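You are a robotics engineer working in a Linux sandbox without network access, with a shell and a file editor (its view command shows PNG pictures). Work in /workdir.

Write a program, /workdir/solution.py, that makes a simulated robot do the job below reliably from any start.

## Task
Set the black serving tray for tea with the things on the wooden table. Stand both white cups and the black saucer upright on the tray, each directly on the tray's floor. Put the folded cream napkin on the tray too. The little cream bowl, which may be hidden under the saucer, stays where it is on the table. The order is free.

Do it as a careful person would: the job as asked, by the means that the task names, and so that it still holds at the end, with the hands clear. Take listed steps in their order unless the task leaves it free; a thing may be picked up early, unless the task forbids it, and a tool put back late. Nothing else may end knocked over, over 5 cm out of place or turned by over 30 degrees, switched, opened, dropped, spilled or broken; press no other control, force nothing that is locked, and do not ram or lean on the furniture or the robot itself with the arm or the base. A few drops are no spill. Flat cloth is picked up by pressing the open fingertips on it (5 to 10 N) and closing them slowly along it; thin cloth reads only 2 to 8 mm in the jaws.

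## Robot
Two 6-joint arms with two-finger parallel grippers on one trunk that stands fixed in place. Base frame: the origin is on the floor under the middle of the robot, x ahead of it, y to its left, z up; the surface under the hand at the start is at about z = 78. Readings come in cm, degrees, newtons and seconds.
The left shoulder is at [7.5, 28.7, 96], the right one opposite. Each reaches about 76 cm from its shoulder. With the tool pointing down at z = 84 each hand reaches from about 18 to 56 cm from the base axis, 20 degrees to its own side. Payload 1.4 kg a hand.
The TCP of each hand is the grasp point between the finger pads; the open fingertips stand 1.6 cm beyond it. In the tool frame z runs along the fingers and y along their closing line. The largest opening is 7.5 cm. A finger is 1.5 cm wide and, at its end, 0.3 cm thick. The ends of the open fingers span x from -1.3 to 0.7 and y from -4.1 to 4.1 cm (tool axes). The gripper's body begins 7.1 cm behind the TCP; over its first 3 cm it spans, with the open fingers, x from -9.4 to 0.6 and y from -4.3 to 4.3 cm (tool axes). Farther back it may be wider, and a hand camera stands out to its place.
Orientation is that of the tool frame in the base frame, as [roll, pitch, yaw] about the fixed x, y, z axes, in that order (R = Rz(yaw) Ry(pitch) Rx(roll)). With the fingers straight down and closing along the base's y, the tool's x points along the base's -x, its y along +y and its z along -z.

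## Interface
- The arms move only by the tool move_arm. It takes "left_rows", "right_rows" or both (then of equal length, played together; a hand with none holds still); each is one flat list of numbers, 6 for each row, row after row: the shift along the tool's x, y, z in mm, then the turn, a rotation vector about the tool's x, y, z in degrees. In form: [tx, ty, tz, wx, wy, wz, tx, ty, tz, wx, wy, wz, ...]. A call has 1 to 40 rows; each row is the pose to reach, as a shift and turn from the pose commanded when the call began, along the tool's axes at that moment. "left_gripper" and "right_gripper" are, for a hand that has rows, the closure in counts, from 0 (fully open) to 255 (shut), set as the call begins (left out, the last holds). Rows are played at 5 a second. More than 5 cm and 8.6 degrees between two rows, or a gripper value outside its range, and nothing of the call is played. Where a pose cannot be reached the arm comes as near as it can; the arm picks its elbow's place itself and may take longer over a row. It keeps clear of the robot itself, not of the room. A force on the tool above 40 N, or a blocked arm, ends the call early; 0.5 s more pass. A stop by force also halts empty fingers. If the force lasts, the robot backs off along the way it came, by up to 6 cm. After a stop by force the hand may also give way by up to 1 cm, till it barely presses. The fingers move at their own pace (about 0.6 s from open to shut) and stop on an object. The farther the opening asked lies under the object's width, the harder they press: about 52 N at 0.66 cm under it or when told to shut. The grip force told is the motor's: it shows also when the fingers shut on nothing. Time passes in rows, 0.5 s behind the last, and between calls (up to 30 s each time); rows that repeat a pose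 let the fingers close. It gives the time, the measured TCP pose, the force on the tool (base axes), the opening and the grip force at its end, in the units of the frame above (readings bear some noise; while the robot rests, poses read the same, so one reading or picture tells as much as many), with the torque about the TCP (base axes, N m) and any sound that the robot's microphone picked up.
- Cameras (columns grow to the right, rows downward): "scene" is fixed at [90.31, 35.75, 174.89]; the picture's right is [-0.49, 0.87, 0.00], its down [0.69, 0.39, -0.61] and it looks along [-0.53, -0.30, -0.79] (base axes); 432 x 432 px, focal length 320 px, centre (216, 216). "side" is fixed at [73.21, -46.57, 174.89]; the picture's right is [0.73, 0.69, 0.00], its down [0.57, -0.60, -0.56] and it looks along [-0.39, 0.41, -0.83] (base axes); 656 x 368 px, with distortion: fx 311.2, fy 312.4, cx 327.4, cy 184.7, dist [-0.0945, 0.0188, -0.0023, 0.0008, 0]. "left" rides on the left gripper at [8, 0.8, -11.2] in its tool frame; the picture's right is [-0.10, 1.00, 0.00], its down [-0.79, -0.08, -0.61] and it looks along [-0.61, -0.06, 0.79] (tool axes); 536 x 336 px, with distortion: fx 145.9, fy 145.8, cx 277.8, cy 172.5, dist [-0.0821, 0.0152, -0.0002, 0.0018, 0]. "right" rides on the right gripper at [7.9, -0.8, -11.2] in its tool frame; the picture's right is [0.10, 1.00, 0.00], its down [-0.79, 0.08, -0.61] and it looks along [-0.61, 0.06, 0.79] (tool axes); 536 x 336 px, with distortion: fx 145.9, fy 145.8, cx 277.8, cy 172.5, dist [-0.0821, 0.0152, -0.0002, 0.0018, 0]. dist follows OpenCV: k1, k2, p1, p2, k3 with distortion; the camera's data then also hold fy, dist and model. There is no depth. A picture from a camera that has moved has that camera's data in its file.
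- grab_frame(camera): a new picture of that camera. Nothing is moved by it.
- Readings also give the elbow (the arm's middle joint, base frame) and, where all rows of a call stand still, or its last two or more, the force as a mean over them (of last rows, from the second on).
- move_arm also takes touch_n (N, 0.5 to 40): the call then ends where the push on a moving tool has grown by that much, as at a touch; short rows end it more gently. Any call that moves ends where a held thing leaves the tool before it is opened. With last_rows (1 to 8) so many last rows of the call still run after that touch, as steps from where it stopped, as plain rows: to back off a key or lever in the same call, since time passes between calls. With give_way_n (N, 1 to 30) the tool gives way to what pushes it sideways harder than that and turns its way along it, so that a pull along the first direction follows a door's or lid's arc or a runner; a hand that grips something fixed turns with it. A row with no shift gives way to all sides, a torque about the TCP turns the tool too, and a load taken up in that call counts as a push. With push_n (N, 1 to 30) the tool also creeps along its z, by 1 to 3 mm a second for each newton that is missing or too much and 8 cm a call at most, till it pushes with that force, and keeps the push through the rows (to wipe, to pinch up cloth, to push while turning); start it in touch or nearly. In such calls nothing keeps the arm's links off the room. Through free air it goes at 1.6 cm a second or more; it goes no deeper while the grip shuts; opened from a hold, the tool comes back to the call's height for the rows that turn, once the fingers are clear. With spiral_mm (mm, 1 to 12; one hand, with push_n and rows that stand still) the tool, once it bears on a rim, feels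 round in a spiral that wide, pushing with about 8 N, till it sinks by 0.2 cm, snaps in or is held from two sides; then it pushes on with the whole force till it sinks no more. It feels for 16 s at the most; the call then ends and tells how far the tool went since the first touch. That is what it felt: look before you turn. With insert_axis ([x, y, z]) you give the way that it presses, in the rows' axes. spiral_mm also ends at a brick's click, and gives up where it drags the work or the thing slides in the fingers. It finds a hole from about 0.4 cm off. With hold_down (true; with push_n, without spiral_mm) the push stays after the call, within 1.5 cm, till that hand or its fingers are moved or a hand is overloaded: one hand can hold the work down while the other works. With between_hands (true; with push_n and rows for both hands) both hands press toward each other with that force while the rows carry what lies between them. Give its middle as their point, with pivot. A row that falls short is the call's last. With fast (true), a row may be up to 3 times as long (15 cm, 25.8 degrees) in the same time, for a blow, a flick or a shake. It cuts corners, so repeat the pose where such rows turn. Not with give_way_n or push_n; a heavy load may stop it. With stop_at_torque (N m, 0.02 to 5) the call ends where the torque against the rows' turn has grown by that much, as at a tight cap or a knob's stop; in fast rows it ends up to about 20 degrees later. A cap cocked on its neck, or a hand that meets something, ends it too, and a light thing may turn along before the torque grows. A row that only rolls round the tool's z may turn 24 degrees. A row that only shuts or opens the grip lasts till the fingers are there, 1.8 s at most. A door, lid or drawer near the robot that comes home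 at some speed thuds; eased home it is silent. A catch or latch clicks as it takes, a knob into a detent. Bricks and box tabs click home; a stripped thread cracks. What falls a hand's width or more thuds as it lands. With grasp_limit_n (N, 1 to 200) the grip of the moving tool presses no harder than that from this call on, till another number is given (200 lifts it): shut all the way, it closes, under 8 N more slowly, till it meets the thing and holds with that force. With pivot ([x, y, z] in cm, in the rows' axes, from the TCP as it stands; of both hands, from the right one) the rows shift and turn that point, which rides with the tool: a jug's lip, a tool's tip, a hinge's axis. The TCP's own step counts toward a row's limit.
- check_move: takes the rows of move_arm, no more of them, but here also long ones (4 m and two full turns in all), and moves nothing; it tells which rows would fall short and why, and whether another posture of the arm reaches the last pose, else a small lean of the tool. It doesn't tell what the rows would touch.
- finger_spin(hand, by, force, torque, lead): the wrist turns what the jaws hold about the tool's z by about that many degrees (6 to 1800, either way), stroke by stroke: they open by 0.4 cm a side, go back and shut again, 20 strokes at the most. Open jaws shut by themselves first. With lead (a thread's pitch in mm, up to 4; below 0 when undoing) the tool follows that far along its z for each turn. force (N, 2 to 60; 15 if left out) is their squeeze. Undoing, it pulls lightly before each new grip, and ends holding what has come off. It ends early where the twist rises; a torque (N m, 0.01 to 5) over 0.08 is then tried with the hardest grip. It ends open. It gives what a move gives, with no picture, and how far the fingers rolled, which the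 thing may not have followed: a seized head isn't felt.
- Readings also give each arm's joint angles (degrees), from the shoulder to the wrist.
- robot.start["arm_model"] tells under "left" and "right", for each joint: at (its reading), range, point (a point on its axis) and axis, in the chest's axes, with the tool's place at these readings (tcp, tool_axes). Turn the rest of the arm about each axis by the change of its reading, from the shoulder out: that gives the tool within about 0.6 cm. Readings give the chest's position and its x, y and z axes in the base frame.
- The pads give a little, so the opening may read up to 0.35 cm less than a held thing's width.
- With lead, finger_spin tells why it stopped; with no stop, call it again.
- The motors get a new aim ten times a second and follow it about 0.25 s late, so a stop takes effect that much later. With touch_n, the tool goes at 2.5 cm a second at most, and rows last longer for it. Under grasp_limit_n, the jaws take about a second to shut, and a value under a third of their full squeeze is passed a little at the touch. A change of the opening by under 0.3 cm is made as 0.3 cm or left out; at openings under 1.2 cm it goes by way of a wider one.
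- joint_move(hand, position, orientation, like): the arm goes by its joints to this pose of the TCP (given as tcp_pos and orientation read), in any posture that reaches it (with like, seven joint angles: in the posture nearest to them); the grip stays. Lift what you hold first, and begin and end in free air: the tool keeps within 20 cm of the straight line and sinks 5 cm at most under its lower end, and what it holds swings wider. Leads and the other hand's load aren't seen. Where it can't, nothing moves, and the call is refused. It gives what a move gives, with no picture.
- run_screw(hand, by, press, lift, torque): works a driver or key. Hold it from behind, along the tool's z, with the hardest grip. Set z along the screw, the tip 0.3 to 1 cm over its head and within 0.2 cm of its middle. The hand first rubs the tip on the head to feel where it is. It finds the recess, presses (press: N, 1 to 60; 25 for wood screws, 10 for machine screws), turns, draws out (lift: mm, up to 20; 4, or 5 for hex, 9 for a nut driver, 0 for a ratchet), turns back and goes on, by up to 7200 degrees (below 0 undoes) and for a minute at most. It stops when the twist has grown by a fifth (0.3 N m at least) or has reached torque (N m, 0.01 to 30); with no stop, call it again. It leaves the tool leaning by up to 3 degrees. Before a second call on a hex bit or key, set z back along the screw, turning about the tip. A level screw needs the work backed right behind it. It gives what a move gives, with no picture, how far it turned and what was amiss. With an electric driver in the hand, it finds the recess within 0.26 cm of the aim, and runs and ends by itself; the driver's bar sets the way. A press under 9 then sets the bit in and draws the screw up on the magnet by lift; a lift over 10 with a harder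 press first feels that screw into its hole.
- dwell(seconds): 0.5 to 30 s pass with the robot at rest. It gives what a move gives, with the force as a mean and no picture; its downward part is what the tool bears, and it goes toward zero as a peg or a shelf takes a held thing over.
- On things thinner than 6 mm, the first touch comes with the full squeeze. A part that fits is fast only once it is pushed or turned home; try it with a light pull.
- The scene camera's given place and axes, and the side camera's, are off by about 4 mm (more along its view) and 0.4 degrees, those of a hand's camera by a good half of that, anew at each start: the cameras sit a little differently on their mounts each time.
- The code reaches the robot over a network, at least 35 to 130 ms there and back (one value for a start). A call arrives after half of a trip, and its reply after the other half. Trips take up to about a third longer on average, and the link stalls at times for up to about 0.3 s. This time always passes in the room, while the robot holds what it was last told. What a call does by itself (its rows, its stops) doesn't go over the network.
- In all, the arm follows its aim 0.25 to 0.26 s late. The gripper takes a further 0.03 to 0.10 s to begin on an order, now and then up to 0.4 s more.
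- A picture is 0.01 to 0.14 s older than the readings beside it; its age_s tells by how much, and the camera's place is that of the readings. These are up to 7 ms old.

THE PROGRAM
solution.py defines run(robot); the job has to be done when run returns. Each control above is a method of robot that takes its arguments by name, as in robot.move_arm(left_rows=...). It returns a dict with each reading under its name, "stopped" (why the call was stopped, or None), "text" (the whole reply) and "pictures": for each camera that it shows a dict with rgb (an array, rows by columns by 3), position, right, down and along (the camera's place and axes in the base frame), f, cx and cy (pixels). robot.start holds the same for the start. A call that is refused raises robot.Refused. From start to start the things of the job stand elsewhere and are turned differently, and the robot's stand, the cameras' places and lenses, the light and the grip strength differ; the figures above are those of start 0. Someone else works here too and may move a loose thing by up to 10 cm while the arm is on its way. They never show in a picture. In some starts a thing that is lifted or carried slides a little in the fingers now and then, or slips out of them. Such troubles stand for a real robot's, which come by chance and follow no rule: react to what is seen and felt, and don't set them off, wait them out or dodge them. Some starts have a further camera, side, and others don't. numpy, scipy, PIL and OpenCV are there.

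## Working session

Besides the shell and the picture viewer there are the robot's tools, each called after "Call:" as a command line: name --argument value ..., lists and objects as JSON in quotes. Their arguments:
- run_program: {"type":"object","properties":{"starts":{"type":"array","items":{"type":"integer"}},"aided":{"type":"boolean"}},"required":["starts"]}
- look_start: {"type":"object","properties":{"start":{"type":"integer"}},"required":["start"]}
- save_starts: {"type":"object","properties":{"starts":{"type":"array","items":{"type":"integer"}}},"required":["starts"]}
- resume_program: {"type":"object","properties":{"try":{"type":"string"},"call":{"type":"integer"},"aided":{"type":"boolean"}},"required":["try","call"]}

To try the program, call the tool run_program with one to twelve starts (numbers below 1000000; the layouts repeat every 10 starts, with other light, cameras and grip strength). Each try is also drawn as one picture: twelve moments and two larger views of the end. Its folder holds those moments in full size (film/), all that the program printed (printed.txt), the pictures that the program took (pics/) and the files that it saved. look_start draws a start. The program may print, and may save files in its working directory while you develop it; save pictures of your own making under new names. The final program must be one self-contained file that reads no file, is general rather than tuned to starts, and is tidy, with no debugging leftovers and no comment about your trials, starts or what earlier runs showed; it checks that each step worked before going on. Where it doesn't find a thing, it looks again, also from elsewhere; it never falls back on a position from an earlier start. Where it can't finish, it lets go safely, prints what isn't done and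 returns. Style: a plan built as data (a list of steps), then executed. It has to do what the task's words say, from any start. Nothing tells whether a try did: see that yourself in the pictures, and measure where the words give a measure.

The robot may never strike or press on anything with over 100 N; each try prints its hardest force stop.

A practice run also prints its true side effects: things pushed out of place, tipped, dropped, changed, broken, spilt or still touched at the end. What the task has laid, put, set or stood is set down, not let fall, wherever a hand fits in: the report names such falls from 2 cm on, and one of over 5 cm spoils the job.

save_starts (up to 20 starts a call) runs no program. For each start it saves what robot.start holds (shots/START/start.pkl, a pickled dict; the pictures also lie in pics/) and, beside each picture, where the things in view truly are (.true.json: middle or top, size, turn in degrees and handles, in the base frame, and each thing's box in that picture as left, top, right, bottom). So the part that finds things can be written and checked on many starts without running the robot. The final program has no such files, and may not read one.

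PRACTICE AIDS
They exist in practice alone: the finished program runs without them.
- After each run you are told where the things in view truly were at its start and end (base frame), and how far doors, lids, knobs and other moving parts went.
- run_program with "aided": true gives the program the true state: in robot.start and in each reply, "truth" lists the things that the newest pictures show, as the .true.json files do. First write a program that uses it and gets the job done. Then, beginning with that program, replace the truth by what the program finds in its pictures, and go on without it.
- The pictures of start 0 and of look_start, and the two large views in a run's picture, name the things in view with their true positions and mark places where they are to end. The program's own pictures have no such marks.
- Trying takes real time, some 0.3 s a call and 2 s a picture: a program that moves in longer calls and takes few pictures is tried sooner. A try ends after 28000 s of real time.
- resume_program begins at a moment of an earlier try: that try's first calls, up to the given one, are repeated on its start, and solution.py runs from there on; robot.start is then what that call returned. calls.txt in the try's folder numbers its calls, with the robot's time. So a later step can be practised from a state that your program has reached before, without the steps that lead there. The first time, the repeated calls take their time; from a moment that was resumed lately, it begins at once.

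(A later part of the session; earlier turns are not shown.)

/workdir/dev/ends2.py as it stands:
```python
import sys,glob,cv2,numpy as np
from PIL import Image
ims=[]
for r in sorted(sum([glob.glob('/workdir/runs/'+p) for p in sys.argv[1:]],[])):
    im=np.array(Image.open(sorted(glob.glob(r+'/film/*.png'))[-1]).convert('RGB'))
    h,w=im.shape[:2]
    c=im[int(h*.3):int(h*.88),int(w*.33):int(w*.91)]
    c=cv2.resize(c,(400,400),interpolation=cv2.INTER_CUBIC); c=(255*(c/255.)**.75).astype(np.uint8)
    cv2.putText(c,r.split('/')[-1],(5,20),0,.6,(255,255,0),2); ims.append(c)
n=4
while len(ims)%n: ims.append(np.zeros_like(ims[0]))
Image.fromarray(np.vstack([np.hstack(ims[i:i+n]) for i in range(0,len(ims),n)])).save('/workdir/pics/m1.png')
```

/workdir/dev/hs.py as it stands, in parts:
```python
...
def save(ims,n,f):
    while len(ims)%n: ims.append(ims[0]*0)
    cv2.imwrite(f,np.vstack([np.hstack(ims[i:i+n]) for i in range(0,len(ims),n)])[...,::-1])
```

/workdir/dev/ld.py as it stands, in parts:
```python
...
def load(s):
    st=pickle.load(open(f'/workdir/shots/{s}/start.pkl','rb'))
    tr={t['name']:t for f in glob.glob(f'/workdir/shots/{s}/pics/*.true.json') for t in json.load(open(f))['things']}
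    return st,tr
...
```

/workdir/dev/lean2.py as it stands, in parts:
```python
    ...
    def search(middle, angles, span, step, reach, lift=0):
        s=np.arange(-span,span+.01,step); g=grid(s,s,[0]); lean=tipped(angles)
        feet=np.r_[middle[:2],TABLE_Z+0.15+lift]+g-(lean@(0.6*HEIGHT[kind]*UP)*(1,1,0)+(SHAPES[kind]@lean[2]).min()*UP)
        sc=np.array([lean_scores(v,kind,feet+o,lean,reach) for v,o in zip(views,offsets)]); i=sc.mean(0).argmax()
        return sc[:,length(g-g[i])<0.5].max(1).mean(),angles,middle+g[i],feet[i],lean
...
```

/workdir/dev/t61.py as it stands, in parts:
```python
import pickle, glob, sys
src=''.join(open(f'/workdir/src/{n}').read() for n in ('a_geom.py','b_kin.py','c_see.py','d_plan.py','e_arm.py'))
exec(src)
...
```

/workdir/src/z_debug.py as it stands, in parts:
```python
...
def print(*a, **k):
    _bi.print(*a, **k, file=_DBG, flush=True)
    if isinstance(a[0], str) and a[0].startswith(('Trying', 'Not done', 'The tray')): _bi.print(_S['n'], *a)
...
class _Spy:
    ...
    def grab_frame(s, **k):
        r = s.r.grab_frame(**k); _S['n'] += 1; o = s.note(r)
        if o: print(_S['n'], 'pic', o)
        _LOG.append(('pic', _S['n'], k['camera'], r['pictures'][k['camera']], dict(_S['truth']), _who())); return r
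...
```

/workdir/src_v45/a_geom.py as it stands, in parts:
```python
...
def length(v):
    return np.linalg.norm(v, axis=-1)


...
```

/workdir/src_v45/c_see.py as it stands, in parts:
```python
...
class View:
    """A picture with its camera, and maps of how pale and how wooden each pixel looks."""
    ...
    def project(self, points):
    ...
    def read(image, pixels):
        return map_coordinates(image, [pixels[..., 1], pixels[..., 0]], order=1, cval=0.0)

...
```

View /workdir/pics/m1.png

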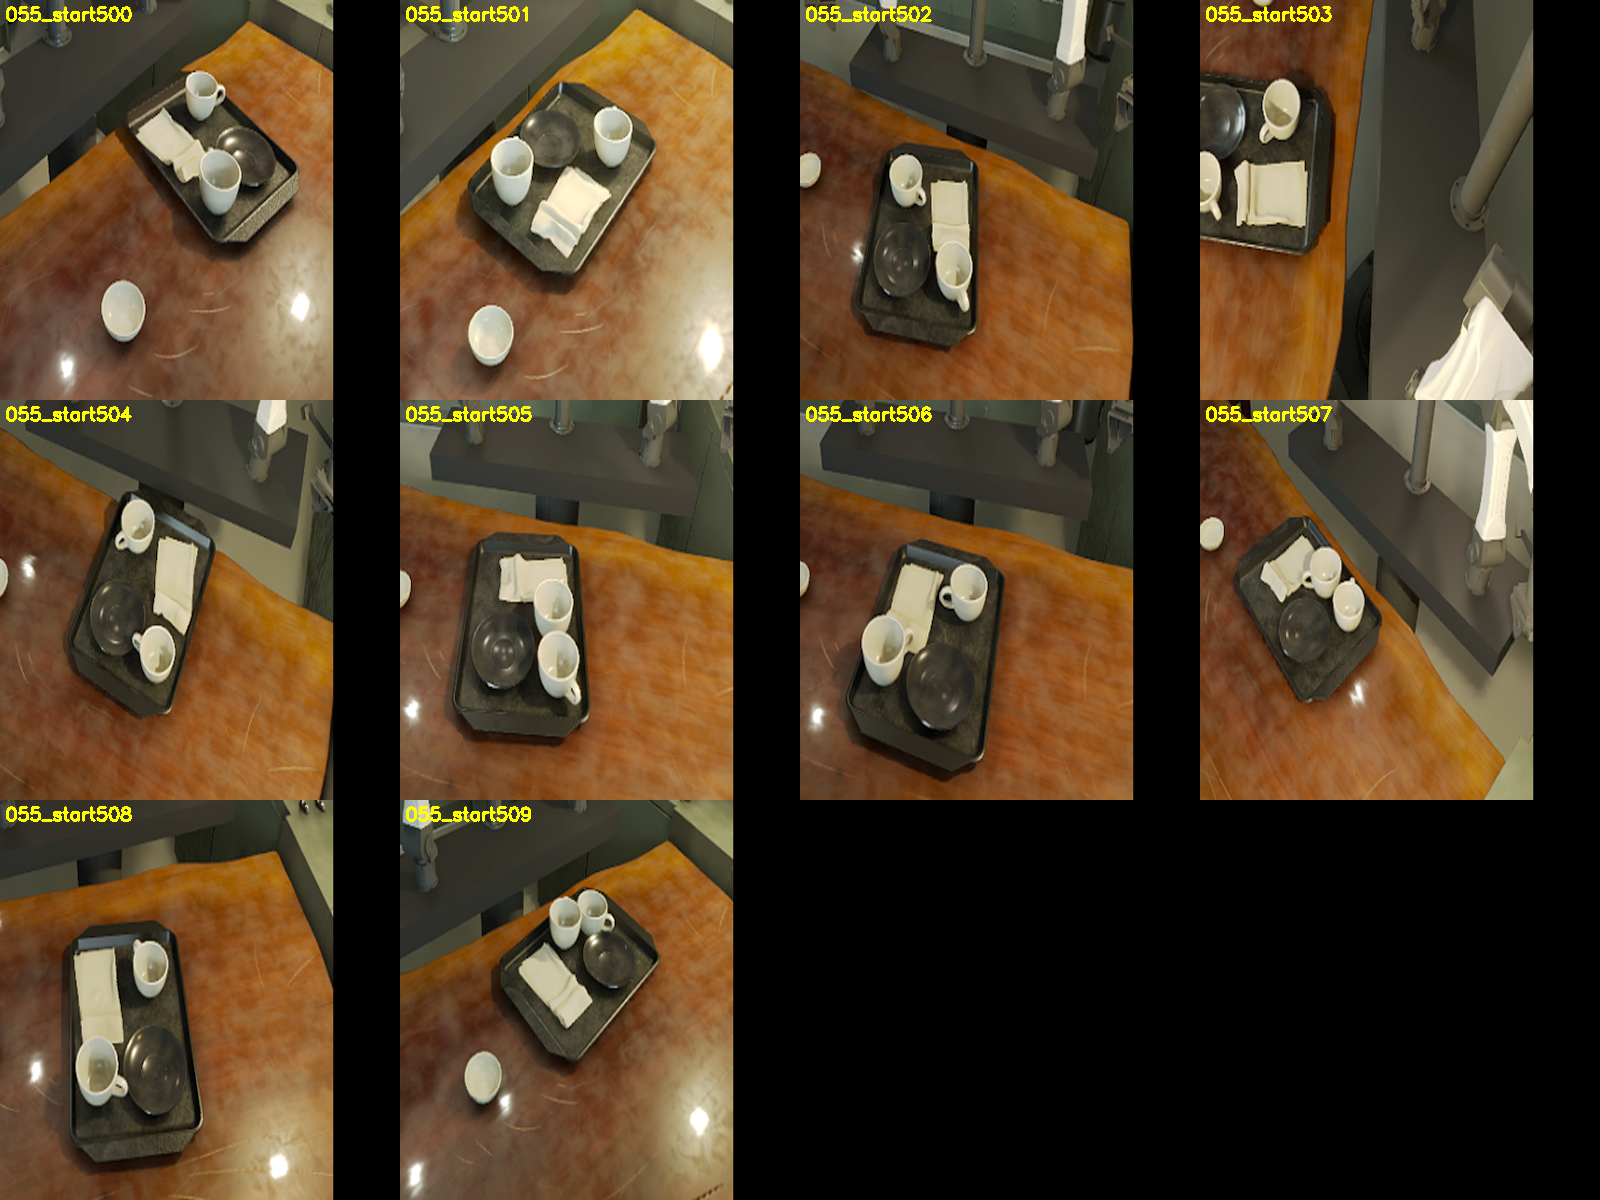

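Call:
run_program --starts '[510,511,512,513,514,515,516,517,518,519]'

```text
start 510: the program ran to its end; ended at 329 s after 124 calls; force stops 0; side effects: none; picture: runs/056_start510/film.png
truly, at the start (base frame, cm): saucer middle [53.0, -30.0, 82.1], turned -90.0 degrees; tray top [44.5, 11.0, 78.3], turned -11.0 degrees; small cup middle [42.1, 47.3, 81.1], turned 54.0 degrees; large cup middle [32.7, -29.5, 81.4], turned 135.0 degrees; napkin middle [72.9, -23.9, 78.2], its own corners [[71.5, -12.8, 78.1], [72.8, -13.4, 78.4], [71.4, -13.3, 78.2], [73.6, -12.9, 78.2]], 27% lying open; serving tray middle [44.5, 11.0, 79.2], turned -11.0 degrees; tasting bowl middle [53.0, -30.0, 79.5], turned -90.0 degrees
truly, at the end (base frame, cm): saucer middle [52.9, 15.4, 79.4], turned -29.0 degrees; tray top [44.5, 11.0, 78.3], turned -11.0 degrees; small cup middle [37.4, 20.1, 81.4], turned 58.0 degrees; large cup middle [52.0, 2.3, 81.7], turned 143.0 degrees; napkin middle [37.8, 5.8, 78.8], its own corners [[28.4, 0.8, 78.5], [28.6, 1.5, 78.7], [28.9, 0.8, 78.7], [27.8, 2.7, 78.5]], 24% lying open; teaspoon middle [21.5, 71.5, 86.7], turned -4.0 degrees; teaspoon middle [22.0, 76.2, 86.7], turned 3.0 degrees; tasting bowl middle [53.0, -30.0, 79.5], turned -90.0 degrees; sugar bowl lid middle [54.5, 73.5, 93.6], turned -90.0 degrees
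The tray is set.

start 511: the program ran to its end; ended at 246 s after 109 calls; force stops 0; side effects: none; picture: runs/056_start511/film.png
truly, at the start (base frame, cm): saucer middle [48.0, -40.0, 82.1], turned -90.0 degrees; tray top [37.9, -3.9, 78.3], turned -88.0 degrees; small cup middle [44.5, 30.2, 81.1], turned 136.0 degrees; large cup middle [28.0, -46.1, 81.4], turned 123.0 degrees; napkin middle [67.9, -33.9, 78.2], its own corners [[66.5, -22.8, 78.1], [67.8, -23.4, 78.4], [66.4, -23.3, 78.2], [68.6, -22.9, 78.2]], 27% lying open; serving tray middle [37.9, -3.9, 79.2], turned -88.0 degrees; tasting bowl middle [48.0, -40.0, 79.5], turned -90.0 degrees
truly, at the end (base frame, cm): saucer middle [43.8, -11.3, 79.4], turned -76.0 degrees; tray top [37.9, -3.9, 78.3], turned -88.0 degrees; small cup middle [42.0, 6.4, 81.4], turned 142.0 degrees; large cup middle [29.5, -14.4, 81.7], turned 129.0 degrees; napkin middle [30.0, 1.0, 79.0], its own corners [[24.2, 8.9, 78.4], [25.7, 9.1, 78.8], [24.5, 8.7, 78.5], [26.4, 9.9, 78.4]], 21% lying open; teaspoon middle [16.5, 61.5, 86.7], turned -4.0 degrees; teaspoon middle [17.0, 66.2, 86.7], turned 3.0 degrees; tasting bowl middle [48.0, -40.0, 79.5], turned -89.0 degrees; sugar bowl lid middle [49.5, 63.5, 93.6], turned -90.0 degrees; sugar bowl middle [49.5, 63.5, 89.2], turned -90.0 degrees
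The tray is set.

start 512: the program ran to its end; ended at 279 s after 113 calls; force stops 0; side effects: none; picture: runs/056_start512/film.png
truly, at the start (base frame, cm): saucer middle [48.0, -40.0, 82.1], turned -90.0 degrees; tray top [47.1, -0.5, 78.3], turned 14.0 degrees; small cup middle [48.3, 26.9, 81.1], turned 13.0 degrees; large cup middle [32.7, -42.9, 81.4], turned 74.0 degrees; napkin middle [67.9, -33.9, 78.2], its own corners [[66.5, -22.8, 78.1], [67.8, -23.4, 78.4], [66.4, -23.3, 78.2], [68.6, -22.9, 78.2]], 27% lying open; serving tray middle [47.1, -0.5, 79.2], turned 14.0 degrees; tasting bowl middle [48.0, -40.0, 79.5], turned -90.0 degrees
truly, at the end (base frame, cm): saucer middle [55.3, -3.4, 79.4], turned -53.0 degrees; tray top [47.1, -0.5, 78.3], turned 14.0 degrees; small cup middle [56.5, 9.1, 81.4], turned -50.0 degrees; large cup middle [40.0, -6.9, 81.7], turned 76.0 degrees; napkin middle [38.6, 5.5, 78.7], its own corners [[31.5, -2.9, 78.4], [30.6, -1.3, 78.7], [31.7, -2.3, 78.5], [30.3, -1.3, 78.5]], 26% lying open; teaspoon middle [16.5, 61.5, 86.7], turned -4.0 degrees; teaspoon middle [17.0, 66.2, 86.7], turned 3.0 degrees; tasting bowl middle [48.0, -40.0, 79.5], turned -90.0 degrees; sugar bowl middle [49.5, 63.5, 89.2], turned -90.0 degrees
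The tray is set.

start 513: the program ran to its end; ended at 279 s after 112 calls; force stops 0; side effects: none; picture: runs/056_start513/film.png
truly, at the start (base frame, cm): saucer middle [53.0, -40.0, 82.1], turned -90.0 degrees; tray top [50.5, -3.7, 78.3], turned 1.0 degrees; small cup middle [43.0, 26.1, 81.1], turned -143.0 degrees; large cup middle [28.3, -32.3, 81.4], turned 7.0 degrees; napkin middle [72.9, -33.9, 78.2], its own corners [[71.5, -22.8, 78.1], [72.8, -23.4, 78.4], [71.4, -23.3, 78.2], [73.6, -22.9, 78.2]], 27% lying open; serving tray middle [50.5, -3.7, 79.2], turned 1.0 degrees; tasting bowl middle [53.0, -40.0, 79.5], turned -90.0 degrees
truly, at the end (base frame, cm): saucer middle [58.8, -8.6, 79.4], turned -65.0 degrees; tray top [50.5, -3.7, 78.3], turned 1.0 degrees; small cup middle [57.0, 5.3, 81.4], turned 140.0 degrees; large cup middle [43.2, -10.6, 81.7], turned 28.0 degrees; napkin middle [43.8, 1.8, 78.8], its own corners [[35.8, -5.1, 78.4], [35.1, -3.1, 78.7], [36.0, -4.5, 78.5], [34.8, -3.2, 78.5]], 23% lying open; teaspoon middle [21.5, 61.5, 86.7], turned -4.0 degrees; teaspoon middle [22.0, 66.2, 86.7], turned 3.0 degrees; tasting bowl middle [53.0, -40.0, 79.5], turned -90.0 degrees; sugar bowl lid middle [54.5, 63.5, 93.6], turned -90.0 degrees; sugar bowl middle [54.5, 63.5, 89.2], turned -90.0 degrees
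The tray is set.

start 514: the program ran to its end; ended at 317 s after 126 calls; force stops 0; side effects: none; picture: runs/056_start514/film.png
truly, at the start (base frame, cm): saucer middle [53.0, -35.0, 82.1], turned -90.0 degrees; tray top [40.4, 6.2, 78.3], turned 175.0 degrees; small cup middle [58.3, 33.3, 81.1], turned -147.0 degrees; large cup middle [32.7, -26.4, 81.4], turned -37.0 degrees; napkin middle [72.9, -28.9, 78.2], its own corners [[71.5, -17.8, 78.1], [72.8, -18.4, 78.4], [71.4, -18.3, 78.2], [73.6, -17.9, 78.2]], 27% lying open; serving tray middle [40.4, 6.2, 79.2], turned 175.0 degrees; tasting bowl middle [53.0, -35.0, 79.5], turned -90.0 degrees
truly, at the end (base frame, cm): saucer middle [48.1, 1.3, 79.4], turned -39.0 degrees; tray top [40.4, 6.2, 78.3], turned 175.0 degrees; small cup middle [52.8, 12.0, 81.4], turned -94.0 degrees; large cup middle [31.7, 0.5, 81.7], turned -41.0 degrees; napkin middle [34.7, 13.9, 79.0], its own corners [[27.6, 7.4, 78.4], [25.6, 9.3, 78.7], [26.1, 8.5, 78.5], [26.5, 9.1, 78.4]], 22% lying open; teaspoon middle [21.5, 66.5, 86.7], turned -4.0 degrees; teaspoon middle [22.0, 71.2, 86.7], turned 3.0 degrees; tasting bowl middle [53.0, -35.0, 79.5], turned -90.0 degrees; sugar bowl lid middle [54.5, 68.5, 93.6], turned -90.0 degrees; sugar bowl middle [54.5, 68.5, 89.2], turned -90.0 degrees
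The tray is set.

start 515: the program ran to its end; ended at 271 s after 113 calls; force stops 0; side effects: none; picture: runs/056_start515/film.png
truly, at the start (base frame, cm): saucer middle [53.0, -40.0, 82.1], turned -90.0 degrees; tray top [52.8, -5.1, 78.3], turned -174.0 degrees; small cup middle [52.3, 26.6, 81.1], turned 104.0 degrees; large cup middle [33.0, -31.4, 81.4], turned -108.0 degrees; napkin middle [72.9, -33.9, 78.2], its own corners [[71.5, -22.8, 78.1], [72.8, -23.4, 78.4], [71.4, -23.3, 78.2], [73.6, -22.9, 78.2]], 27% lying open; serving tray middle [52.8, -5.1, 79.2], turned -174.0 degrees; tasting bowl middle [53.0, -40.0, 79.5], turned -90.0 degrees
truly, at the end (base frame, cm): saucer middle [61.3, -9.5, 79.4], turned -42.0 degrees; tray top [52.8, -5.1, 78.3], turned -174.0 degrees; small cup middle [59.1, 4.4, 81.4], turned 32.0 degrees; large cup middle [45.2, -11.3, 81.7], turned -110.0 degrees; napkin middle [44.0, 2.2, 78.7], its own corners [[35.8, -4.7, 78.4], [35.4, -3.0, 78.9], [35.7, -3.9, 78.7], [34.8, -3.1, 78.8]], 24% lying open; teaspoon middle [21.5, 61.5, 86.7], turned -4.0 degrees; teaspoon middle [22.0, 66.2, 86.7], turned 3.0 degrees; sugar bowl lid middle [54.5, 63.5, 93.6], turned -90.0 degrees; tasting bowl middle [53.0, -40.0, 79.5], turned -89.0 degrees; sugar bowl middle [54.5, 63.5, 89.2], turned -90.0 degrees
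The tray is set.

start 516: the program ran to its end; ended at 306 s after 121 calls; force stops 0; side effects: none; picture: runs/056_start516/film.png
truly, at the start (base frame, cm): saucer middle [53.0, -35.0, 82.1], turned -90.0 degrees; tray top [56.3, 3.6, 78.3], turned 176.0 degrees; small cup middle [38.8, 31.5, 81.1], turned -83.0 degrees; large cup middle [32.9, -28.6, 81.4], turned 158.0 degrees; napkin middle [72.9, -28.9, 78.2], its own corners [[71.5, -17.8, 78.1], [72.8, -18.4, 78.4], [71.4, -18.3, 78.2], [73.6, -17.9, 78.2]], 27% lying open; serving tray middle [56.3, 3.6, 79.2], turned 176.0 degrees; tasting bowl middle [53.0, -35.0, 79.5], turned -90.0 degrees
truly, at the end (base frame, cm): saucer middle [65.1, 7.1, 79.4], turned -100.0 degrees; tray top [56.3, 3.6, 78.3], turned 176.0 degrees; small cup middle [48.8, 9.3, 81.4], turned -67.0 degrees; large cup middle [63.3, -4.3, 81.7], turned 121.0 degrees; napkin middle [49.9, -2.4, 78.7], its own corners [[40.2, -7.3, 78.4], [40.4, -5.7, 78.8], [40.6, -6.8, 78.6], [39.8, -5.5, 78.5]], 24% lying open; teaspoon middle [21.5, 66.5, 86.7], turned -4.0 degrees; teaspoon middle [22.0, 71.2, 86.7], turned 3.0 degrees; tasting bowl middle [53.0, -35.0, 79.5], turned -90.0 degrees; sugar bowl lid middle [54.5, 68.5, 93.6], turned -90.0 degrees; sugar bowl middle [54.5, 68.5, 89.2], turned -90.0 degrees
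The tray is set.

start 517: the program ran to its end; ended at 273 s after 112 calls; force stops 0; side effects: none; picture: runs/056_start517/film.png
truly, at the start (base frame, cm): saucer middle [53.0, -40.0, 82.1], turned -90.0 degrees; tray top [41.9, -5.4, 78.3], turned -95.0 degrees; small cup middle [43.8, 27.2, 81.1], turned -82.0 degrees; large cup middle [34.2, -36.4, 81.4], turned -27.0 degrees; napkin middle [72.9, -33.9, 78.2], its own corners [[71.5, -22.8, 78.1], [72.8, -23.4, 78.4], [71.4, -23.3, 78.2], [73.6, -22.9, 78.2]], 27% lying open; serving tray middle [41.9, -5.4, 79.2], turned -95.0 degrees; tasting bowl middle [53.0, -40.0, 79.5], turned -90.0 degrees
truly, at the end (base frame, cm): saucer middle [46.7, 0.8, 79.4], turned -76.0 degrees; tray top [41.9, -5.4, 78.3], turned -95.0 degrees; small cup middle [36.6, 5.8, 81.5], turned -38.0 degrees; large cup middle [35.4, -5.0, 81.7], turned -27.0 degrees; napkin middle [40.2, -15.6, 78.6], its own corners [[30.5, -21.0, 78.4], [30.3, -19.0, 78.7], [30.8, -20.4, 78.5], [30.0, -19.2, 78.5]], 26% lying open; teaspoon middle [21.5, 61.5, 86.7], turned -4.0 degrees; teaspoon middle [22.0, 66.2, 86.7], turned 3.0 degrees; tasting bowl middle [53.0, -40.0, 79.5], turned -90.0 degrees; sugar bowl lid middle [54.5, 63.5, 93.6], turned -90.0 degrees; sugar bowl middle [54.5, 63.5, 89.2], turned -90.0 degrees; tea box middle [22.0, 79.0, 125.9], turned -1.0 degrees
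The tray is set.

start 518: the program ran to its end; ended at 348 s after 142 calls; force stops 0; side effects: none; picture: runs/056_start518/film.png
truly, at the start (base frame, cm): saucer middle [53.0, -40.0, 82.1], turned -90.0 degrees; tray top [58.2, -3.8, 78.3], turned -9.0 degrees; small cup middle [43.3, 36.6, 81.1], turned -170.0 degrees; large cup middle [36.5, -38.0, 81.4], turned 60.0 degrees; napkin middle [72.9, -33.9, 78.2], its own corners [[71.5, -22.8, 78.1], [72.8, -23.4, 78.4], [71.4, -23.3, 78.2], [73.6, -22.9, 78.2]], 27% lying open; serving tray middle [58.2, -3.8, 79.2], turned -9.0 degrees; tasting bowl middle [53.0, -40.0, 79.5], turned -90.0 degrees
truly, at the end (base frame, cm): saucer middle [67.6, 0.5, 79.4], turned -116.0 degrees; tray top [58.2, -3.8, 78.3], turned -9.0 degrees; small cup middle [48.8, 7.2, 81.4], turned 155.0 degrees; large cup middle [63.8, -11.5, 81.7], turned 37.0 degrees; napkin middle [50.6, -4.7, 79.1], its own corners [[48.0, -16.5, 79.5], [44.3, -9.4, 78.5], [42.9, 2.0, 78.8], [48.8, -15.4, 78.4]], 26% lying open; teaspoon middle [21.5, 61.5, 86.7], turned -4.0 degrees; teaspoon middle [22.0, 66.2, 86.7], turned 3.0 degrees; tasting bowl middle [53.0, -40.0, 79.5], turned -91.0 degrees; sugar bowl lid middle [54.5, 63.5, 93.6], turned -90.0 degrees; sugar bowl middle [54.5, 63.5, 89.2], turned -90.0 degrees; tea box middle [22.0, 79.0, 125.9], turned -1.0 degrees
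Trying to stand the first cup on the tray: the hand does not see the cup where it was.
The tray is set.

start 519: the program ran to its end; ended at 353 s after 135 calls; force stops 0; side effects: none; picture: runs/056_start519/film.png
truly, at the start (base frame, cm): saucer middle [53.0, -35.0, 82.1], turned -90.0 degrees; tray top [44.6, 0.8, 78.3], turned -82.0 degrees; small cup middle [39.5, 41.7, 81.1], turned 90.0 degrees; large cup middle [27.2, -41.5, 81.4], turned 138.0 degrees; napkin middle [72.9, -28.9, 78.2], its own corners [[71.5, -17.8, 78.1], [72.8, -18.4, 78.4], [71.4, -18.3, 78.2], [73.6, -17.9, 78.2]], 27% lying open; serving tray middle [44.6, 0.8, 79.2], turned -82.0 degrees; tasting bowl middle [53.0, -35.0, 79.5], turned -90.0 degrees
truly, at the end (base frame, cm): saucer middle [51.3, -5.2, 79.4], turned -73.0 degrees; tray top [44.6, 0.8, 78.3], turned -82.0 degrees; small cup middle [49.8, 11.8, 81.4], turned 73.0 degrees; large cup middle [37.5, -9.7, 81.7], turned 134.0 degrees; napkin middle [36.8, 6.8, 78.8], its own corners [[30.9, 16.1, 78.4], [30.7, 14.9, 78.7], [30.0, 14.6, 78.4], [32.7, 16.6, 78.5]], 26% lying open; teaspoon middle [21.5, 66.5, 86.7], turned -4.0 degrees; teaspoon middle [22.0, 71.2, 86.7], turned 3.0 degrees; tasting bowl middle [53.0, -35.0, 79.5], turned -90.0 degrees; sugar bowl lid middle [54.5, 68.5, 93.6], turned -90.0 degrees; sugar bowl middle [54.5, 68.5, 89.2], turned -90.0 degrees
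The tray is set.
```

```bash
cd /workdir; python3 dev/ends2.py '056_*'; ls runs/056_start517 runs/056_start517/pics | head -80 | tr '\n' ' '
```

```text
runs/056_start517: calls.txt film film.png pics printed.txt solution.py  runs/056_start517/pics: 000_left.json 000_left.png 000_right.json 000_right.png 000_scene.json 000_scene.png 000_side.json 000_side.png 004_scene.json 004_scene.png 005_side.json 005_side.png 009_right.json 009_right.png 011_right.json 011_right.png 019_scene.json 019_scene.png 020_side.json 020_side.png 029_scene.json 029_scene.png 030_side.json 030_side.png 035_right.json 035_right.png 046_scene.json 046_scene.png 047_side.json 047_side.png 051_right.json 051_right.png 053_right.json 053_right.png 070_scene.json 070_scene.png 071_side.json 071_side.png 072_right.json 072_right.png 087_scene.json 087_scene.png 088_side.json 088_side.png 091_right.json 091_right.png 093_right.json 093_right.png 099_right.json 099_right.png 101_scene.json 101_scene.png 102_side.json 102_side.png 111_scene.json 111_scene.png 112_side.json 112_side.png 114_left.json 114_left.png 117_left.json 117_left.png 122_left.json 122_left.png 126_scene.json 126_scene.png 127_side.json 127_side.png 135_scene.json 135_scene.png 136_side.json 
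```

View /workdir/pics/m1.png

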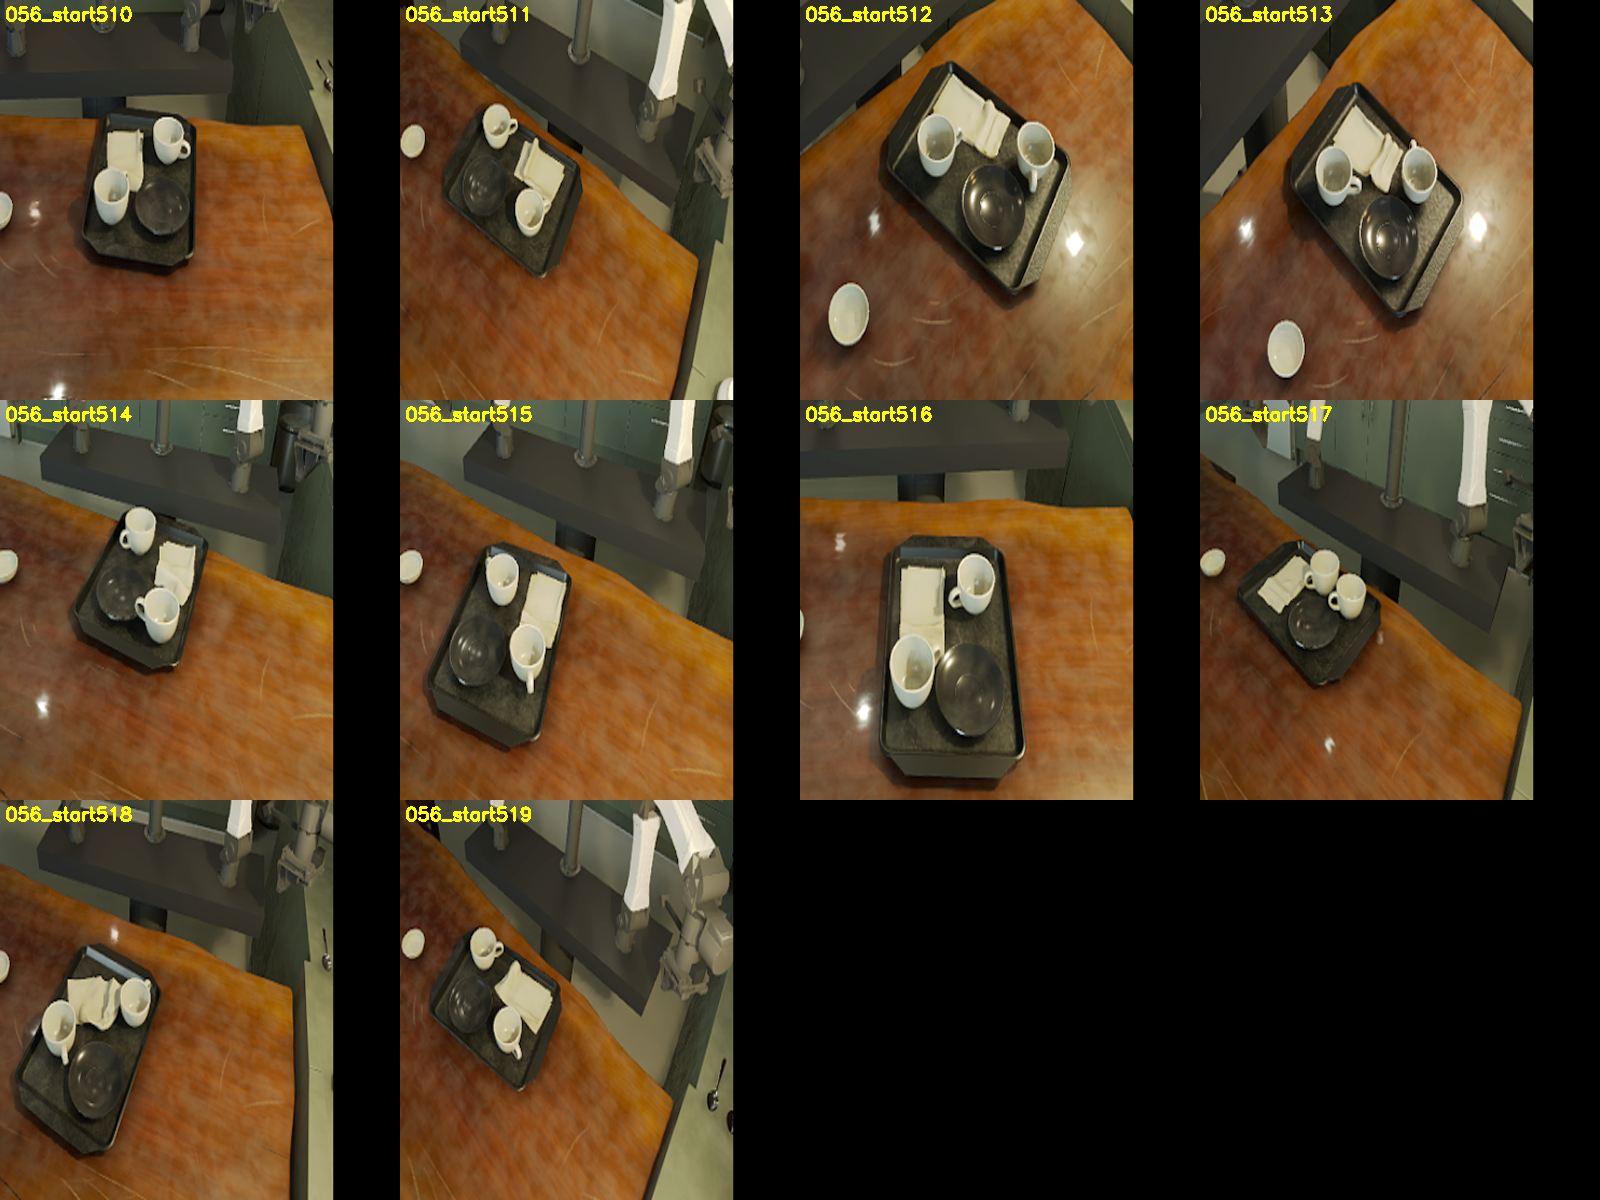

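View /workdir/runs/056_start518/film.png

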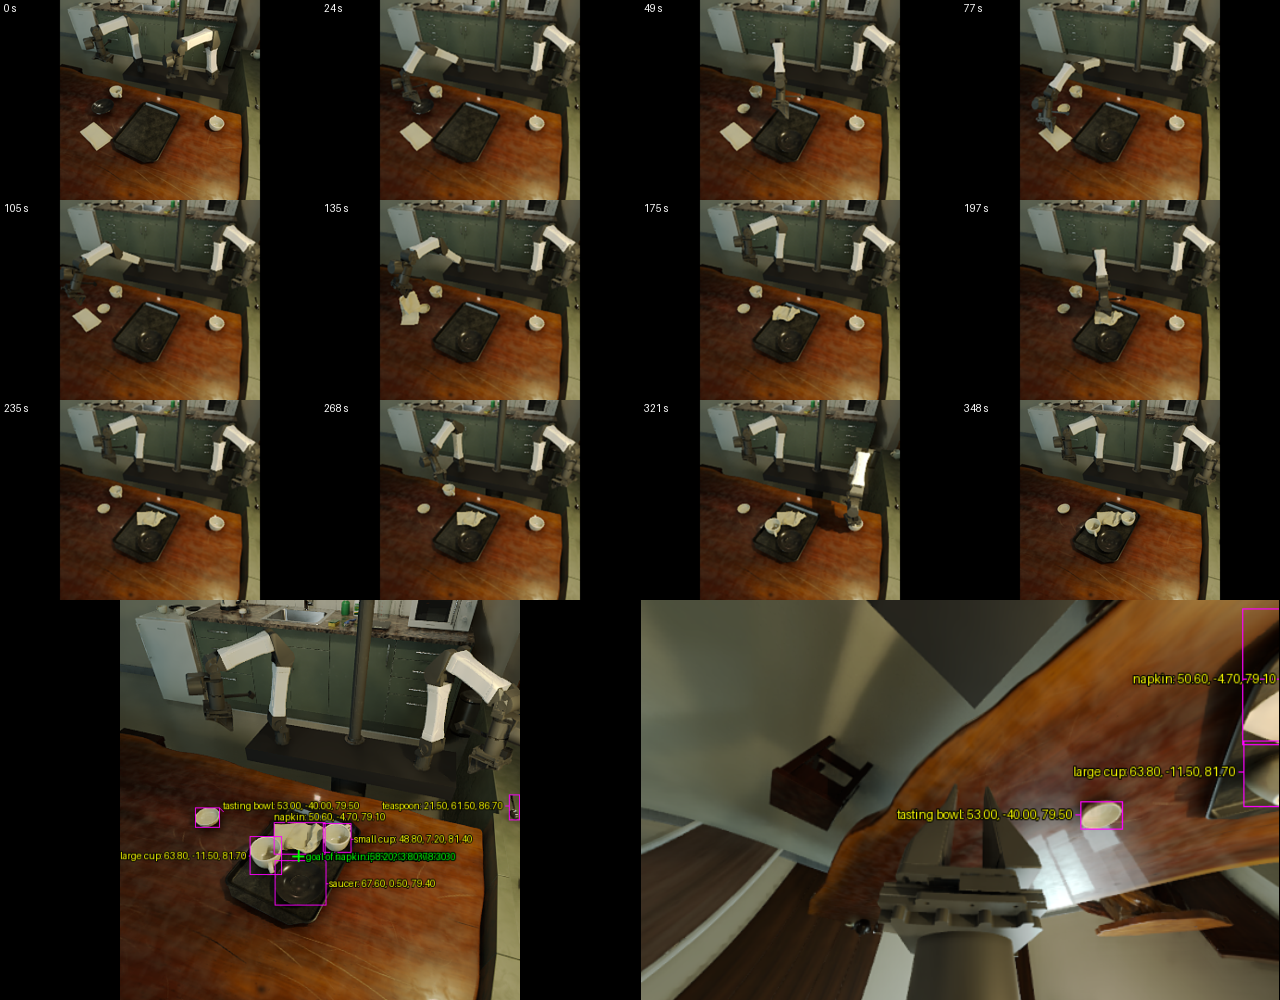

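```bash
cd /workdir; cat > /tmp/z.py <<'E'
import json,glob,sys,cv2,numpy as np
from PIL import Image
src=''.join(open(f'/workdir/src/{n}').read() for n in ('a_geom.py','b_kin.py','c_see.py'))
exec(src)
def crop(p,at,r=22):
    j=json.load(open(p[:-4]+'.json')); j=j.get('camera',j) if isinstance(j.get('camera'),dict) else j
    im=np.array(Image.open(p).convert('RGB')); v=View(dict(j,rgb=im))
    c=v.project(np.array(at,float)); h=int(r*v.focal[0]/length(np.array(at)-v.place))
    im=np.pad(im,((200,200),(200,200),(0,0)))
    x,y=(c+200).astype(int); o=cv2.resize(im[y-h:y+h,x-h:x+h],(400,400),interpolation=cv2.INTER_CUBIC)
    o=(255*(o/255.)**.75).astype(np.uint8); cv2.putText(o,p.split('/')[1][-3:]+' '+p.split('/')[-1],(5,20),0,.6,(255,255,0),2); return o
def full(p):
    o=cv2.resize(np.array(Image.open(p).convert('RGB')),(400,400)); cv2.putText(o,p.split('/')[-1],(5,20),0,.6,(255,255,0),2); return o
def mont(ims,n=4):
    while len(ims)%n: ims.append(np.zeros_like(ims[0]))
    Image.fromarray(np.vstack([np.hstack(ims[i:i+n]) for i in range(0,len(ims),n)])).save('/workdir/pics/m1.png')
E
ls runs/056_start518/pics/*.png | xargs -n1 basename | tr '\n' ' '; python3 - <<'E'
exec(open('/tmp/z.py').read())
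ims=[crop(sorted(glob.glob(f'runs/056_start517/pics/*{c}.png'))[-1],[40,2,79],16) for c in('scene','side')]
ims+=[crop(sorted(glob.glob(f'runs/056_start518/pics/*{c}.png'))[-1],[54,-4,79]) for c in('scene','side')]
s=sorted(glob.glob('runs/056_start518/pics/*side.png')); print(s)
ims+=[crop(s[4],[62,-38,79]),crop(s[5],[50,-22,84]),crop(s[6],[50,-10,79]),crop(s[7],[50,-10,79])]
mont(ims)
E
cut -c1-150 runs/056_start518/calls.txt | sed -n 40,85p
```

```text
000_left.png 000_right.png 000_scene.png 000_side.png 004_scene.png 005_side.png 009_right.png 011_right.png 020_scene.png 021_side.png 031_scene.png 032_side.png 036_right.png 046_scene.png 047_side.png 051_right.png 053_right.png 071_scene.png 072_side.png 073_right.png 088_scene.png 089_side.png 093_right.png 094_scene.png 095_side.png 103_scene.png 104_side.png 108_right.png 109_scene.png 110_side.png 118_scene.png 119_side.png 121_right.png 124_scene.png 125_side.png 128_right.png 130_right.png 135_right.png 138_scene.png 139_side.png 148_scene.png 149_side.png 152_left.png 154_left.png 160_left.png 162_scene.png 163_side.png 172_scene.png 173_side.png ['runs/056_start518/pics/000_side.png', 'runs/056_start518/pics/005_side.png', 'runs/056_start518/pics/021_side.png', 'runs/056_start518/pics/032_side.png', 'runs/056_start518/pics/047_side.png', 'runs/056_start518/pics/072_side.png', 'runs/056_start518/pics/089_side.png', 'runs/056_start518/pics/095_side.png', 'runs/056_start518/pics/104_side.png', 'runs/056_start518/pics/110_side.png', 'runs/056_start518/pics/119_side.png', 'runs/056_start518/pics/125_side.png', 'runs/056_start518/pics/139_side.png', 'runs/056_start518/pics/149_side.png', 'runs/056_start518/pics/163_side.png', 'runs/056_start518/pics/173_side.png']
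40 108.8 s grab_frame
41 110.2 s move_arm
42 112.1 s move_arm
43 113.9 s move_arm
44 115.1 s move_arm
45 116.5 s move_arm
46 118.0 s move_arm
47 119.7 s move_arm
48 126.3 s move_arm
49 128.2 s move_arm
50 131.2 s move_arm
51 134.8 s move_arm
52 142.7 s move_arm
53 142.8 s grab_frame
54 142.9 s grab_frame
55 144.3 s grab_frame
56 151.4 s move_arm
57 153.2 s move_arm
58 154.7 s move_arm
59 156.1 s move_arm
60 157.5 s move_arm
61 158.9 s move_arm
62 160.4 s move_arm
63 162.2 s move_arm
64 164.6 s move_arm
65 166.0 s move_arm
66 174.7 s move_arm
67 174.8 s grab_frame
68 174.9 s grab_frame
69 185.5 s move_arm
70 186.7 s move_arm
71 186.8 s grab_frame
72 187.1 s grab_frame
73 187.2 s grab_frame
74 189.5 s move_arm
75 192.5 s move_arm
76 194.9 s move_arm
77 197.0 s move_arm
78 198.8 s move_arm
79 204.6 s move_arm
80 204.8 s grab_frame
81 204.9 s grab_frame
82 215.5 s move_arm
83 216.9 s move_arm
84 217.1 s grab_frame
85 217.3 s grab_frame
```

View /workdir/pics/m1.png

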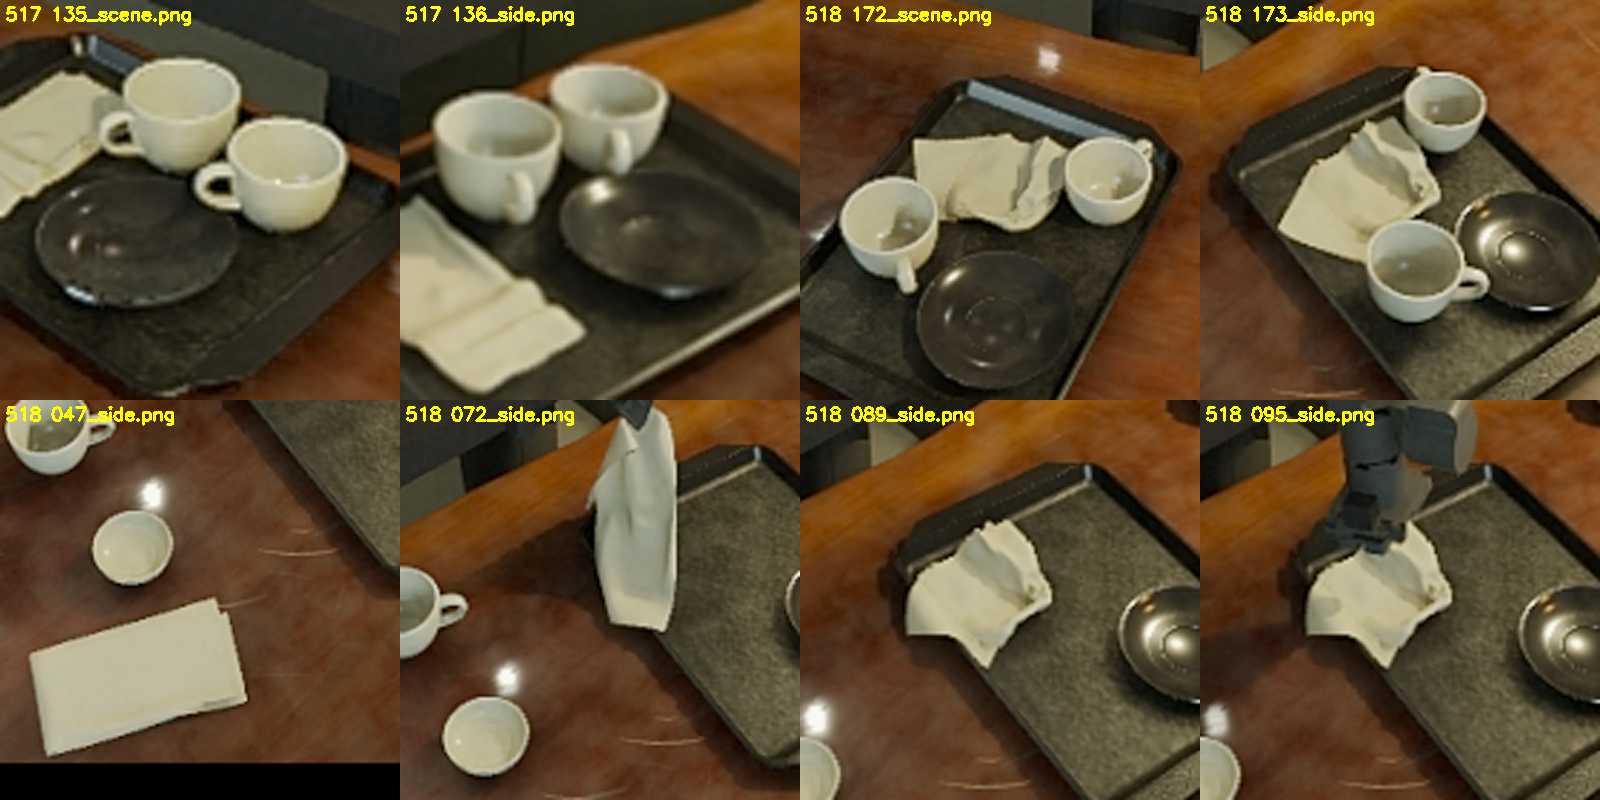

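```bash
cd /workdir; cat > /tmp/pn.py <<'E'
import pickle,glob,re,numpy as np
np.set_printoptions(precision=1,suppress=True,linewidth=200)
rows=[]
for d in sorted(glob.glob('runs/0[2-5]*')):
    try: T=open(d+'/dbg.txt').read().split('\n')
    except Exception: continue
    idx=[i for i,l in enumerate(T) if 'pinch_napkin' in l]
    if not idx: continue
    try: L=pickle.load(open(d+'/log.pkl','rb'))
    except Exception: continue
    pics=[e for e in L if e[0]=='pic' and e[4].get('napkin')]
    if not pics: continue
    c=np.array(pics[-1][4]['napkin']['corners']); sp=max(np.linalg.norm(a-b) for a in c for b in c)
    ws=[float(re.search(r' w ([\d.]+)',T[i]).group(1)) for i in idx]
    fz=[float(re.search(r'Fz (-?[\d.]+)',T[i]).group(1)) for i in idx]
    rows.append((sp,d[5:],ws[-4:],fz[-8:-3],pics[-1][4]['napkin']['lies_open']))
rows.sort(reverse=True)
print(len(rows))
for r in rows[:14]: print('%.1f'%r[0],*r[1:])
print(np.percentile([r[2][-1] for r in rows],[0,2,5,10,25,50,75,100]).round(2).tolist())
for r in sorted(rows,key=lambda r:r[2][-1])[:10]: print('%.1f'%r[0],*r[1:])
E
python3 /tmp/pn.py
```

```text
97
22.3 042_start248 [0.46, 0.36, 0.36, 0.36] [7.7, 7.5, 7.2, 5.9, 7.4] 0.26
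22.1 037_start207 [0.44, 0.44, 0.44, 0.44] [7.4, 6.3, 7.2, 7.5, 7.2] 0.26
22.1 039_start1077 [0.48, 0.47, 0.47, 0.47] [8.0, 9.1, 6.9, 6.9, 8.4] 0.26
22.0 020_start27 [0.55, 0.5, 0.5, 0.5] [10.3, 9.7, 8.8, 10.1, 8.6] 0.26
22.0 021_start38 [0.5, 0.48, 0.48, 0.48] [9.4, 7.9, 8.0, 9.2, 9.3] 0.26
22.0 043_start258 [0.35, 0.35, 0.35, 0.35] [6.8, 7.6, 8.4, 7.9, 8.1] 0.27
22.0 040_start232 [0.38, 0.36, 0.36, 0.36] [9.8, 9.6, 9.0, 10.0, 9.2] 0.26
22.0 037_start205 [0.71, 0.71, 0.71, 0.71] [9.1, 9.5, 8.3, 8.2, 9.0] 0.26
21.9 039_start227 [0.36, 0.36, 0.36, 0.36] [7.1, 6.9, 6.8, 5.9, 6.7] 0.26
21.9 037_start210 [0.71, 0.71, 0.71, 0.71] [7.5, 6.1, 5.5, 5.9, 6.9] 0.26
21.9 038_start34 [0.46, 0.43, 0.43, 0.43] [7.1, 6.1, 6.0, 6.2, 5.7] 0.25
21.9 040_start238 [0.39, 0.39, 0.39, 0.39] [7.3, 7.6, 7.6, 7.2, 6.1] 0.26
21.8 038_start225 [0.61, 0.41, 0.41, 0.41] [8.8, 8.4, 8.7, 8.3, 7.7] 0.26
21.8 043_start259 [0.53, 0.36, 0.36, 0.36] [8.5, 8.3, 7.7, 7.5, 9.1] 0.25
[0.33, 0.35, 0.36, 0.36, 0.38, 0.44, 0.59, 0.79]
21.5 040_start230 [0.36, 0.33, 0.33, 0.33] [6.7, 7.3, 5.3, 6.5, 4.5] 0.25
21.5 020_start26 [0.72, 0.34, 0.34, 0.34] [8.0, 7.9, 6.2, 7.8, 7.4] 0.25
22.0 043_start258 [0.35, 0.35, 0.35, 0.35] [6.8, 7.6, 8.4, 7.9, 8.1] 0.27
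21.1 040_start240 [0.57, 0.35, 0.35, 0.35] [8.9, 8.1, 8.2, 8.8, 8.8] 0.22
20.8 037_start201 [0.35, 0.35, 0.35, 0.35] [8.2, 7.7, 6.3, 7.6, 7.8] 0.24
22.3 042_start248 [0.46, 0.36, 0.36, 0.36] [7.7, 7.5, 7.2, 5.9, 7.4] 0.26
22.0 040_start232 [0.38, 0.36, 0.36, 0.36] [9.8, 9.6, 9.0, 10.0, 9.2] 0.26
21.9 039_start227 [0.36, 0.36, 0.36, 0.36] [7.1, 6.9, 6.8, 5.9, 6.7] 0.26
21.8 043_start259 [0.53, 0.36, 0.36, 0.36] [8.5, 8.3, 7.7, 7.5, 9.1] 0.25
21.7 039_start224 [0.59, 0.36, 0.36, 0.36] [8.6, 9.0, 8.1, 7.6, 7.2] 0.25
```

```bash
cd /workdir; python3 - <<'E'
import pickle
L=pickle.load(open('runs/054_start272/log.pkl','rb'))
pics=[e for e in L if e[0]=='pic' and e[4].get('napkin')]
print(pics[-1][4]['napkin'])
E
cat > solution.py <<'E'
def run(robot):
    s = robot.start
    print(s['right_width'], s['right_tcp_pos'], s['right_orientation'], s['right_force'])
    r = robot.grab_frame(camera='right')
    r = robot.grab_frame(camera='side')
    print([t for t in r['truth'] if t['name'] == 'napkin'])
E
```

```text
{'name': 'napkin', 'centre': [37.9, 4.8, 78.7], 'corners': [[48.4, 3.0, 79.1], [45.0, 12.4, 78.7], [27.2, 7.6, 78.4], [30.5, -3.2, 78.4]], 'top_z': 80.1, 'own_corners': [[30.5, -3.2, 78.4], [30.0, -2.0, 78.8], [30.9, -3.1, 78.5], [29.3, -1.6, 78.8]], 'lies_open': 0.26}
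```

Call:
resume_program --try "056_start518" --call 51 --aided true

```text
start 518: the program ran to its end; ended at 135 s after 2 calls; force stops 0; side effects: napkin is still touched; picture: runs/057_start518/film.png
truly, at the start (base frame, cm): saucer middle [53.0, -40.0, 82.1], turned -90.0 degrees; tray top [58.2, -3.8, 78.3], turned -9.0 degrees; small cup middle [43.3, 36.6, 81.1], turned -170.0 degrees; large cup middle [36.5, -38.0, 81.4], turned 60.0 degrees; napkin middle [72.9, -33.9, 78.2], its own corners [[71.5, -22.8, 78.1], [72.8, -23.4, 78.4], [71.4, -23.3, 78.2], [73.6, -22.9, 78.2]], 27% lying open; serving tray middle [58.2, -3.8, 79.2], turned -9.0 degrees; tasting bowl middle [53.0, -40.0, 79.5], turned -90.0 degrees
truly, at the end (base frame, cm): saucer middle [67.6, 0.5, 79.4], turned -116.0 degrees; tray top [58.2, -3.8, 78.3], turned -9.0 degrees; small cup middle [43.3, 36.6, 81.1], turned -170.0 degrees; large cup middle [36.5, -38.0, 81.4], turned 60.0 degrees; napkin middle [60.7, -43.8, 87.7], its own corners [[64.8, -37.9, 78.1], [56.4, -38.5, 85.4], [58.9, -39.2, 83.3], [66.2, -39.5, 78.2]], 13% lying open; tasting bowl middle [53.0, -40.0, 79.5], turned -91.0 degrees; teaspoon middle [21.5, 61.5, 86.7], turned -4.0 degrees; teaspoon middle [22.0, 66.2, 86.7], turned 3.0 degrees; sugar bowl lid middle [54.5, 63.5, 93.6], turned -90.0 degrees; sugar bowl middle [54.5, 63.5, 89.2], turned -90.0 degrees; serving tray middle [58.2, -3.8, 79.2], turned -9.0 degrees; tea box middle [22.0, 79.0, 125.9], turned -1.0 degrees
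0.63 [59.45, -44.05, 97.59] [-179.7, 34.7, 156.0] [1.2, -0.5, -2.6]
[{'name': 'napkin', 'centre': [60.7, -43.8, 87.7], 'corners': [[68.9, -48.4, 78.1], [64.8, -37.9, 78.1], [54.3, -41.1, 94.6], [62.0, -50.0, 85.2]], 'top_z': 98.2, 'own_corners': [[64.8, -37.9, 78.1], [56.4, -38.5, 85.4], [58.8, -39.2, 83.3], [66.2, -39.5, 78.2]], 'lies_open': 0.13}]
```

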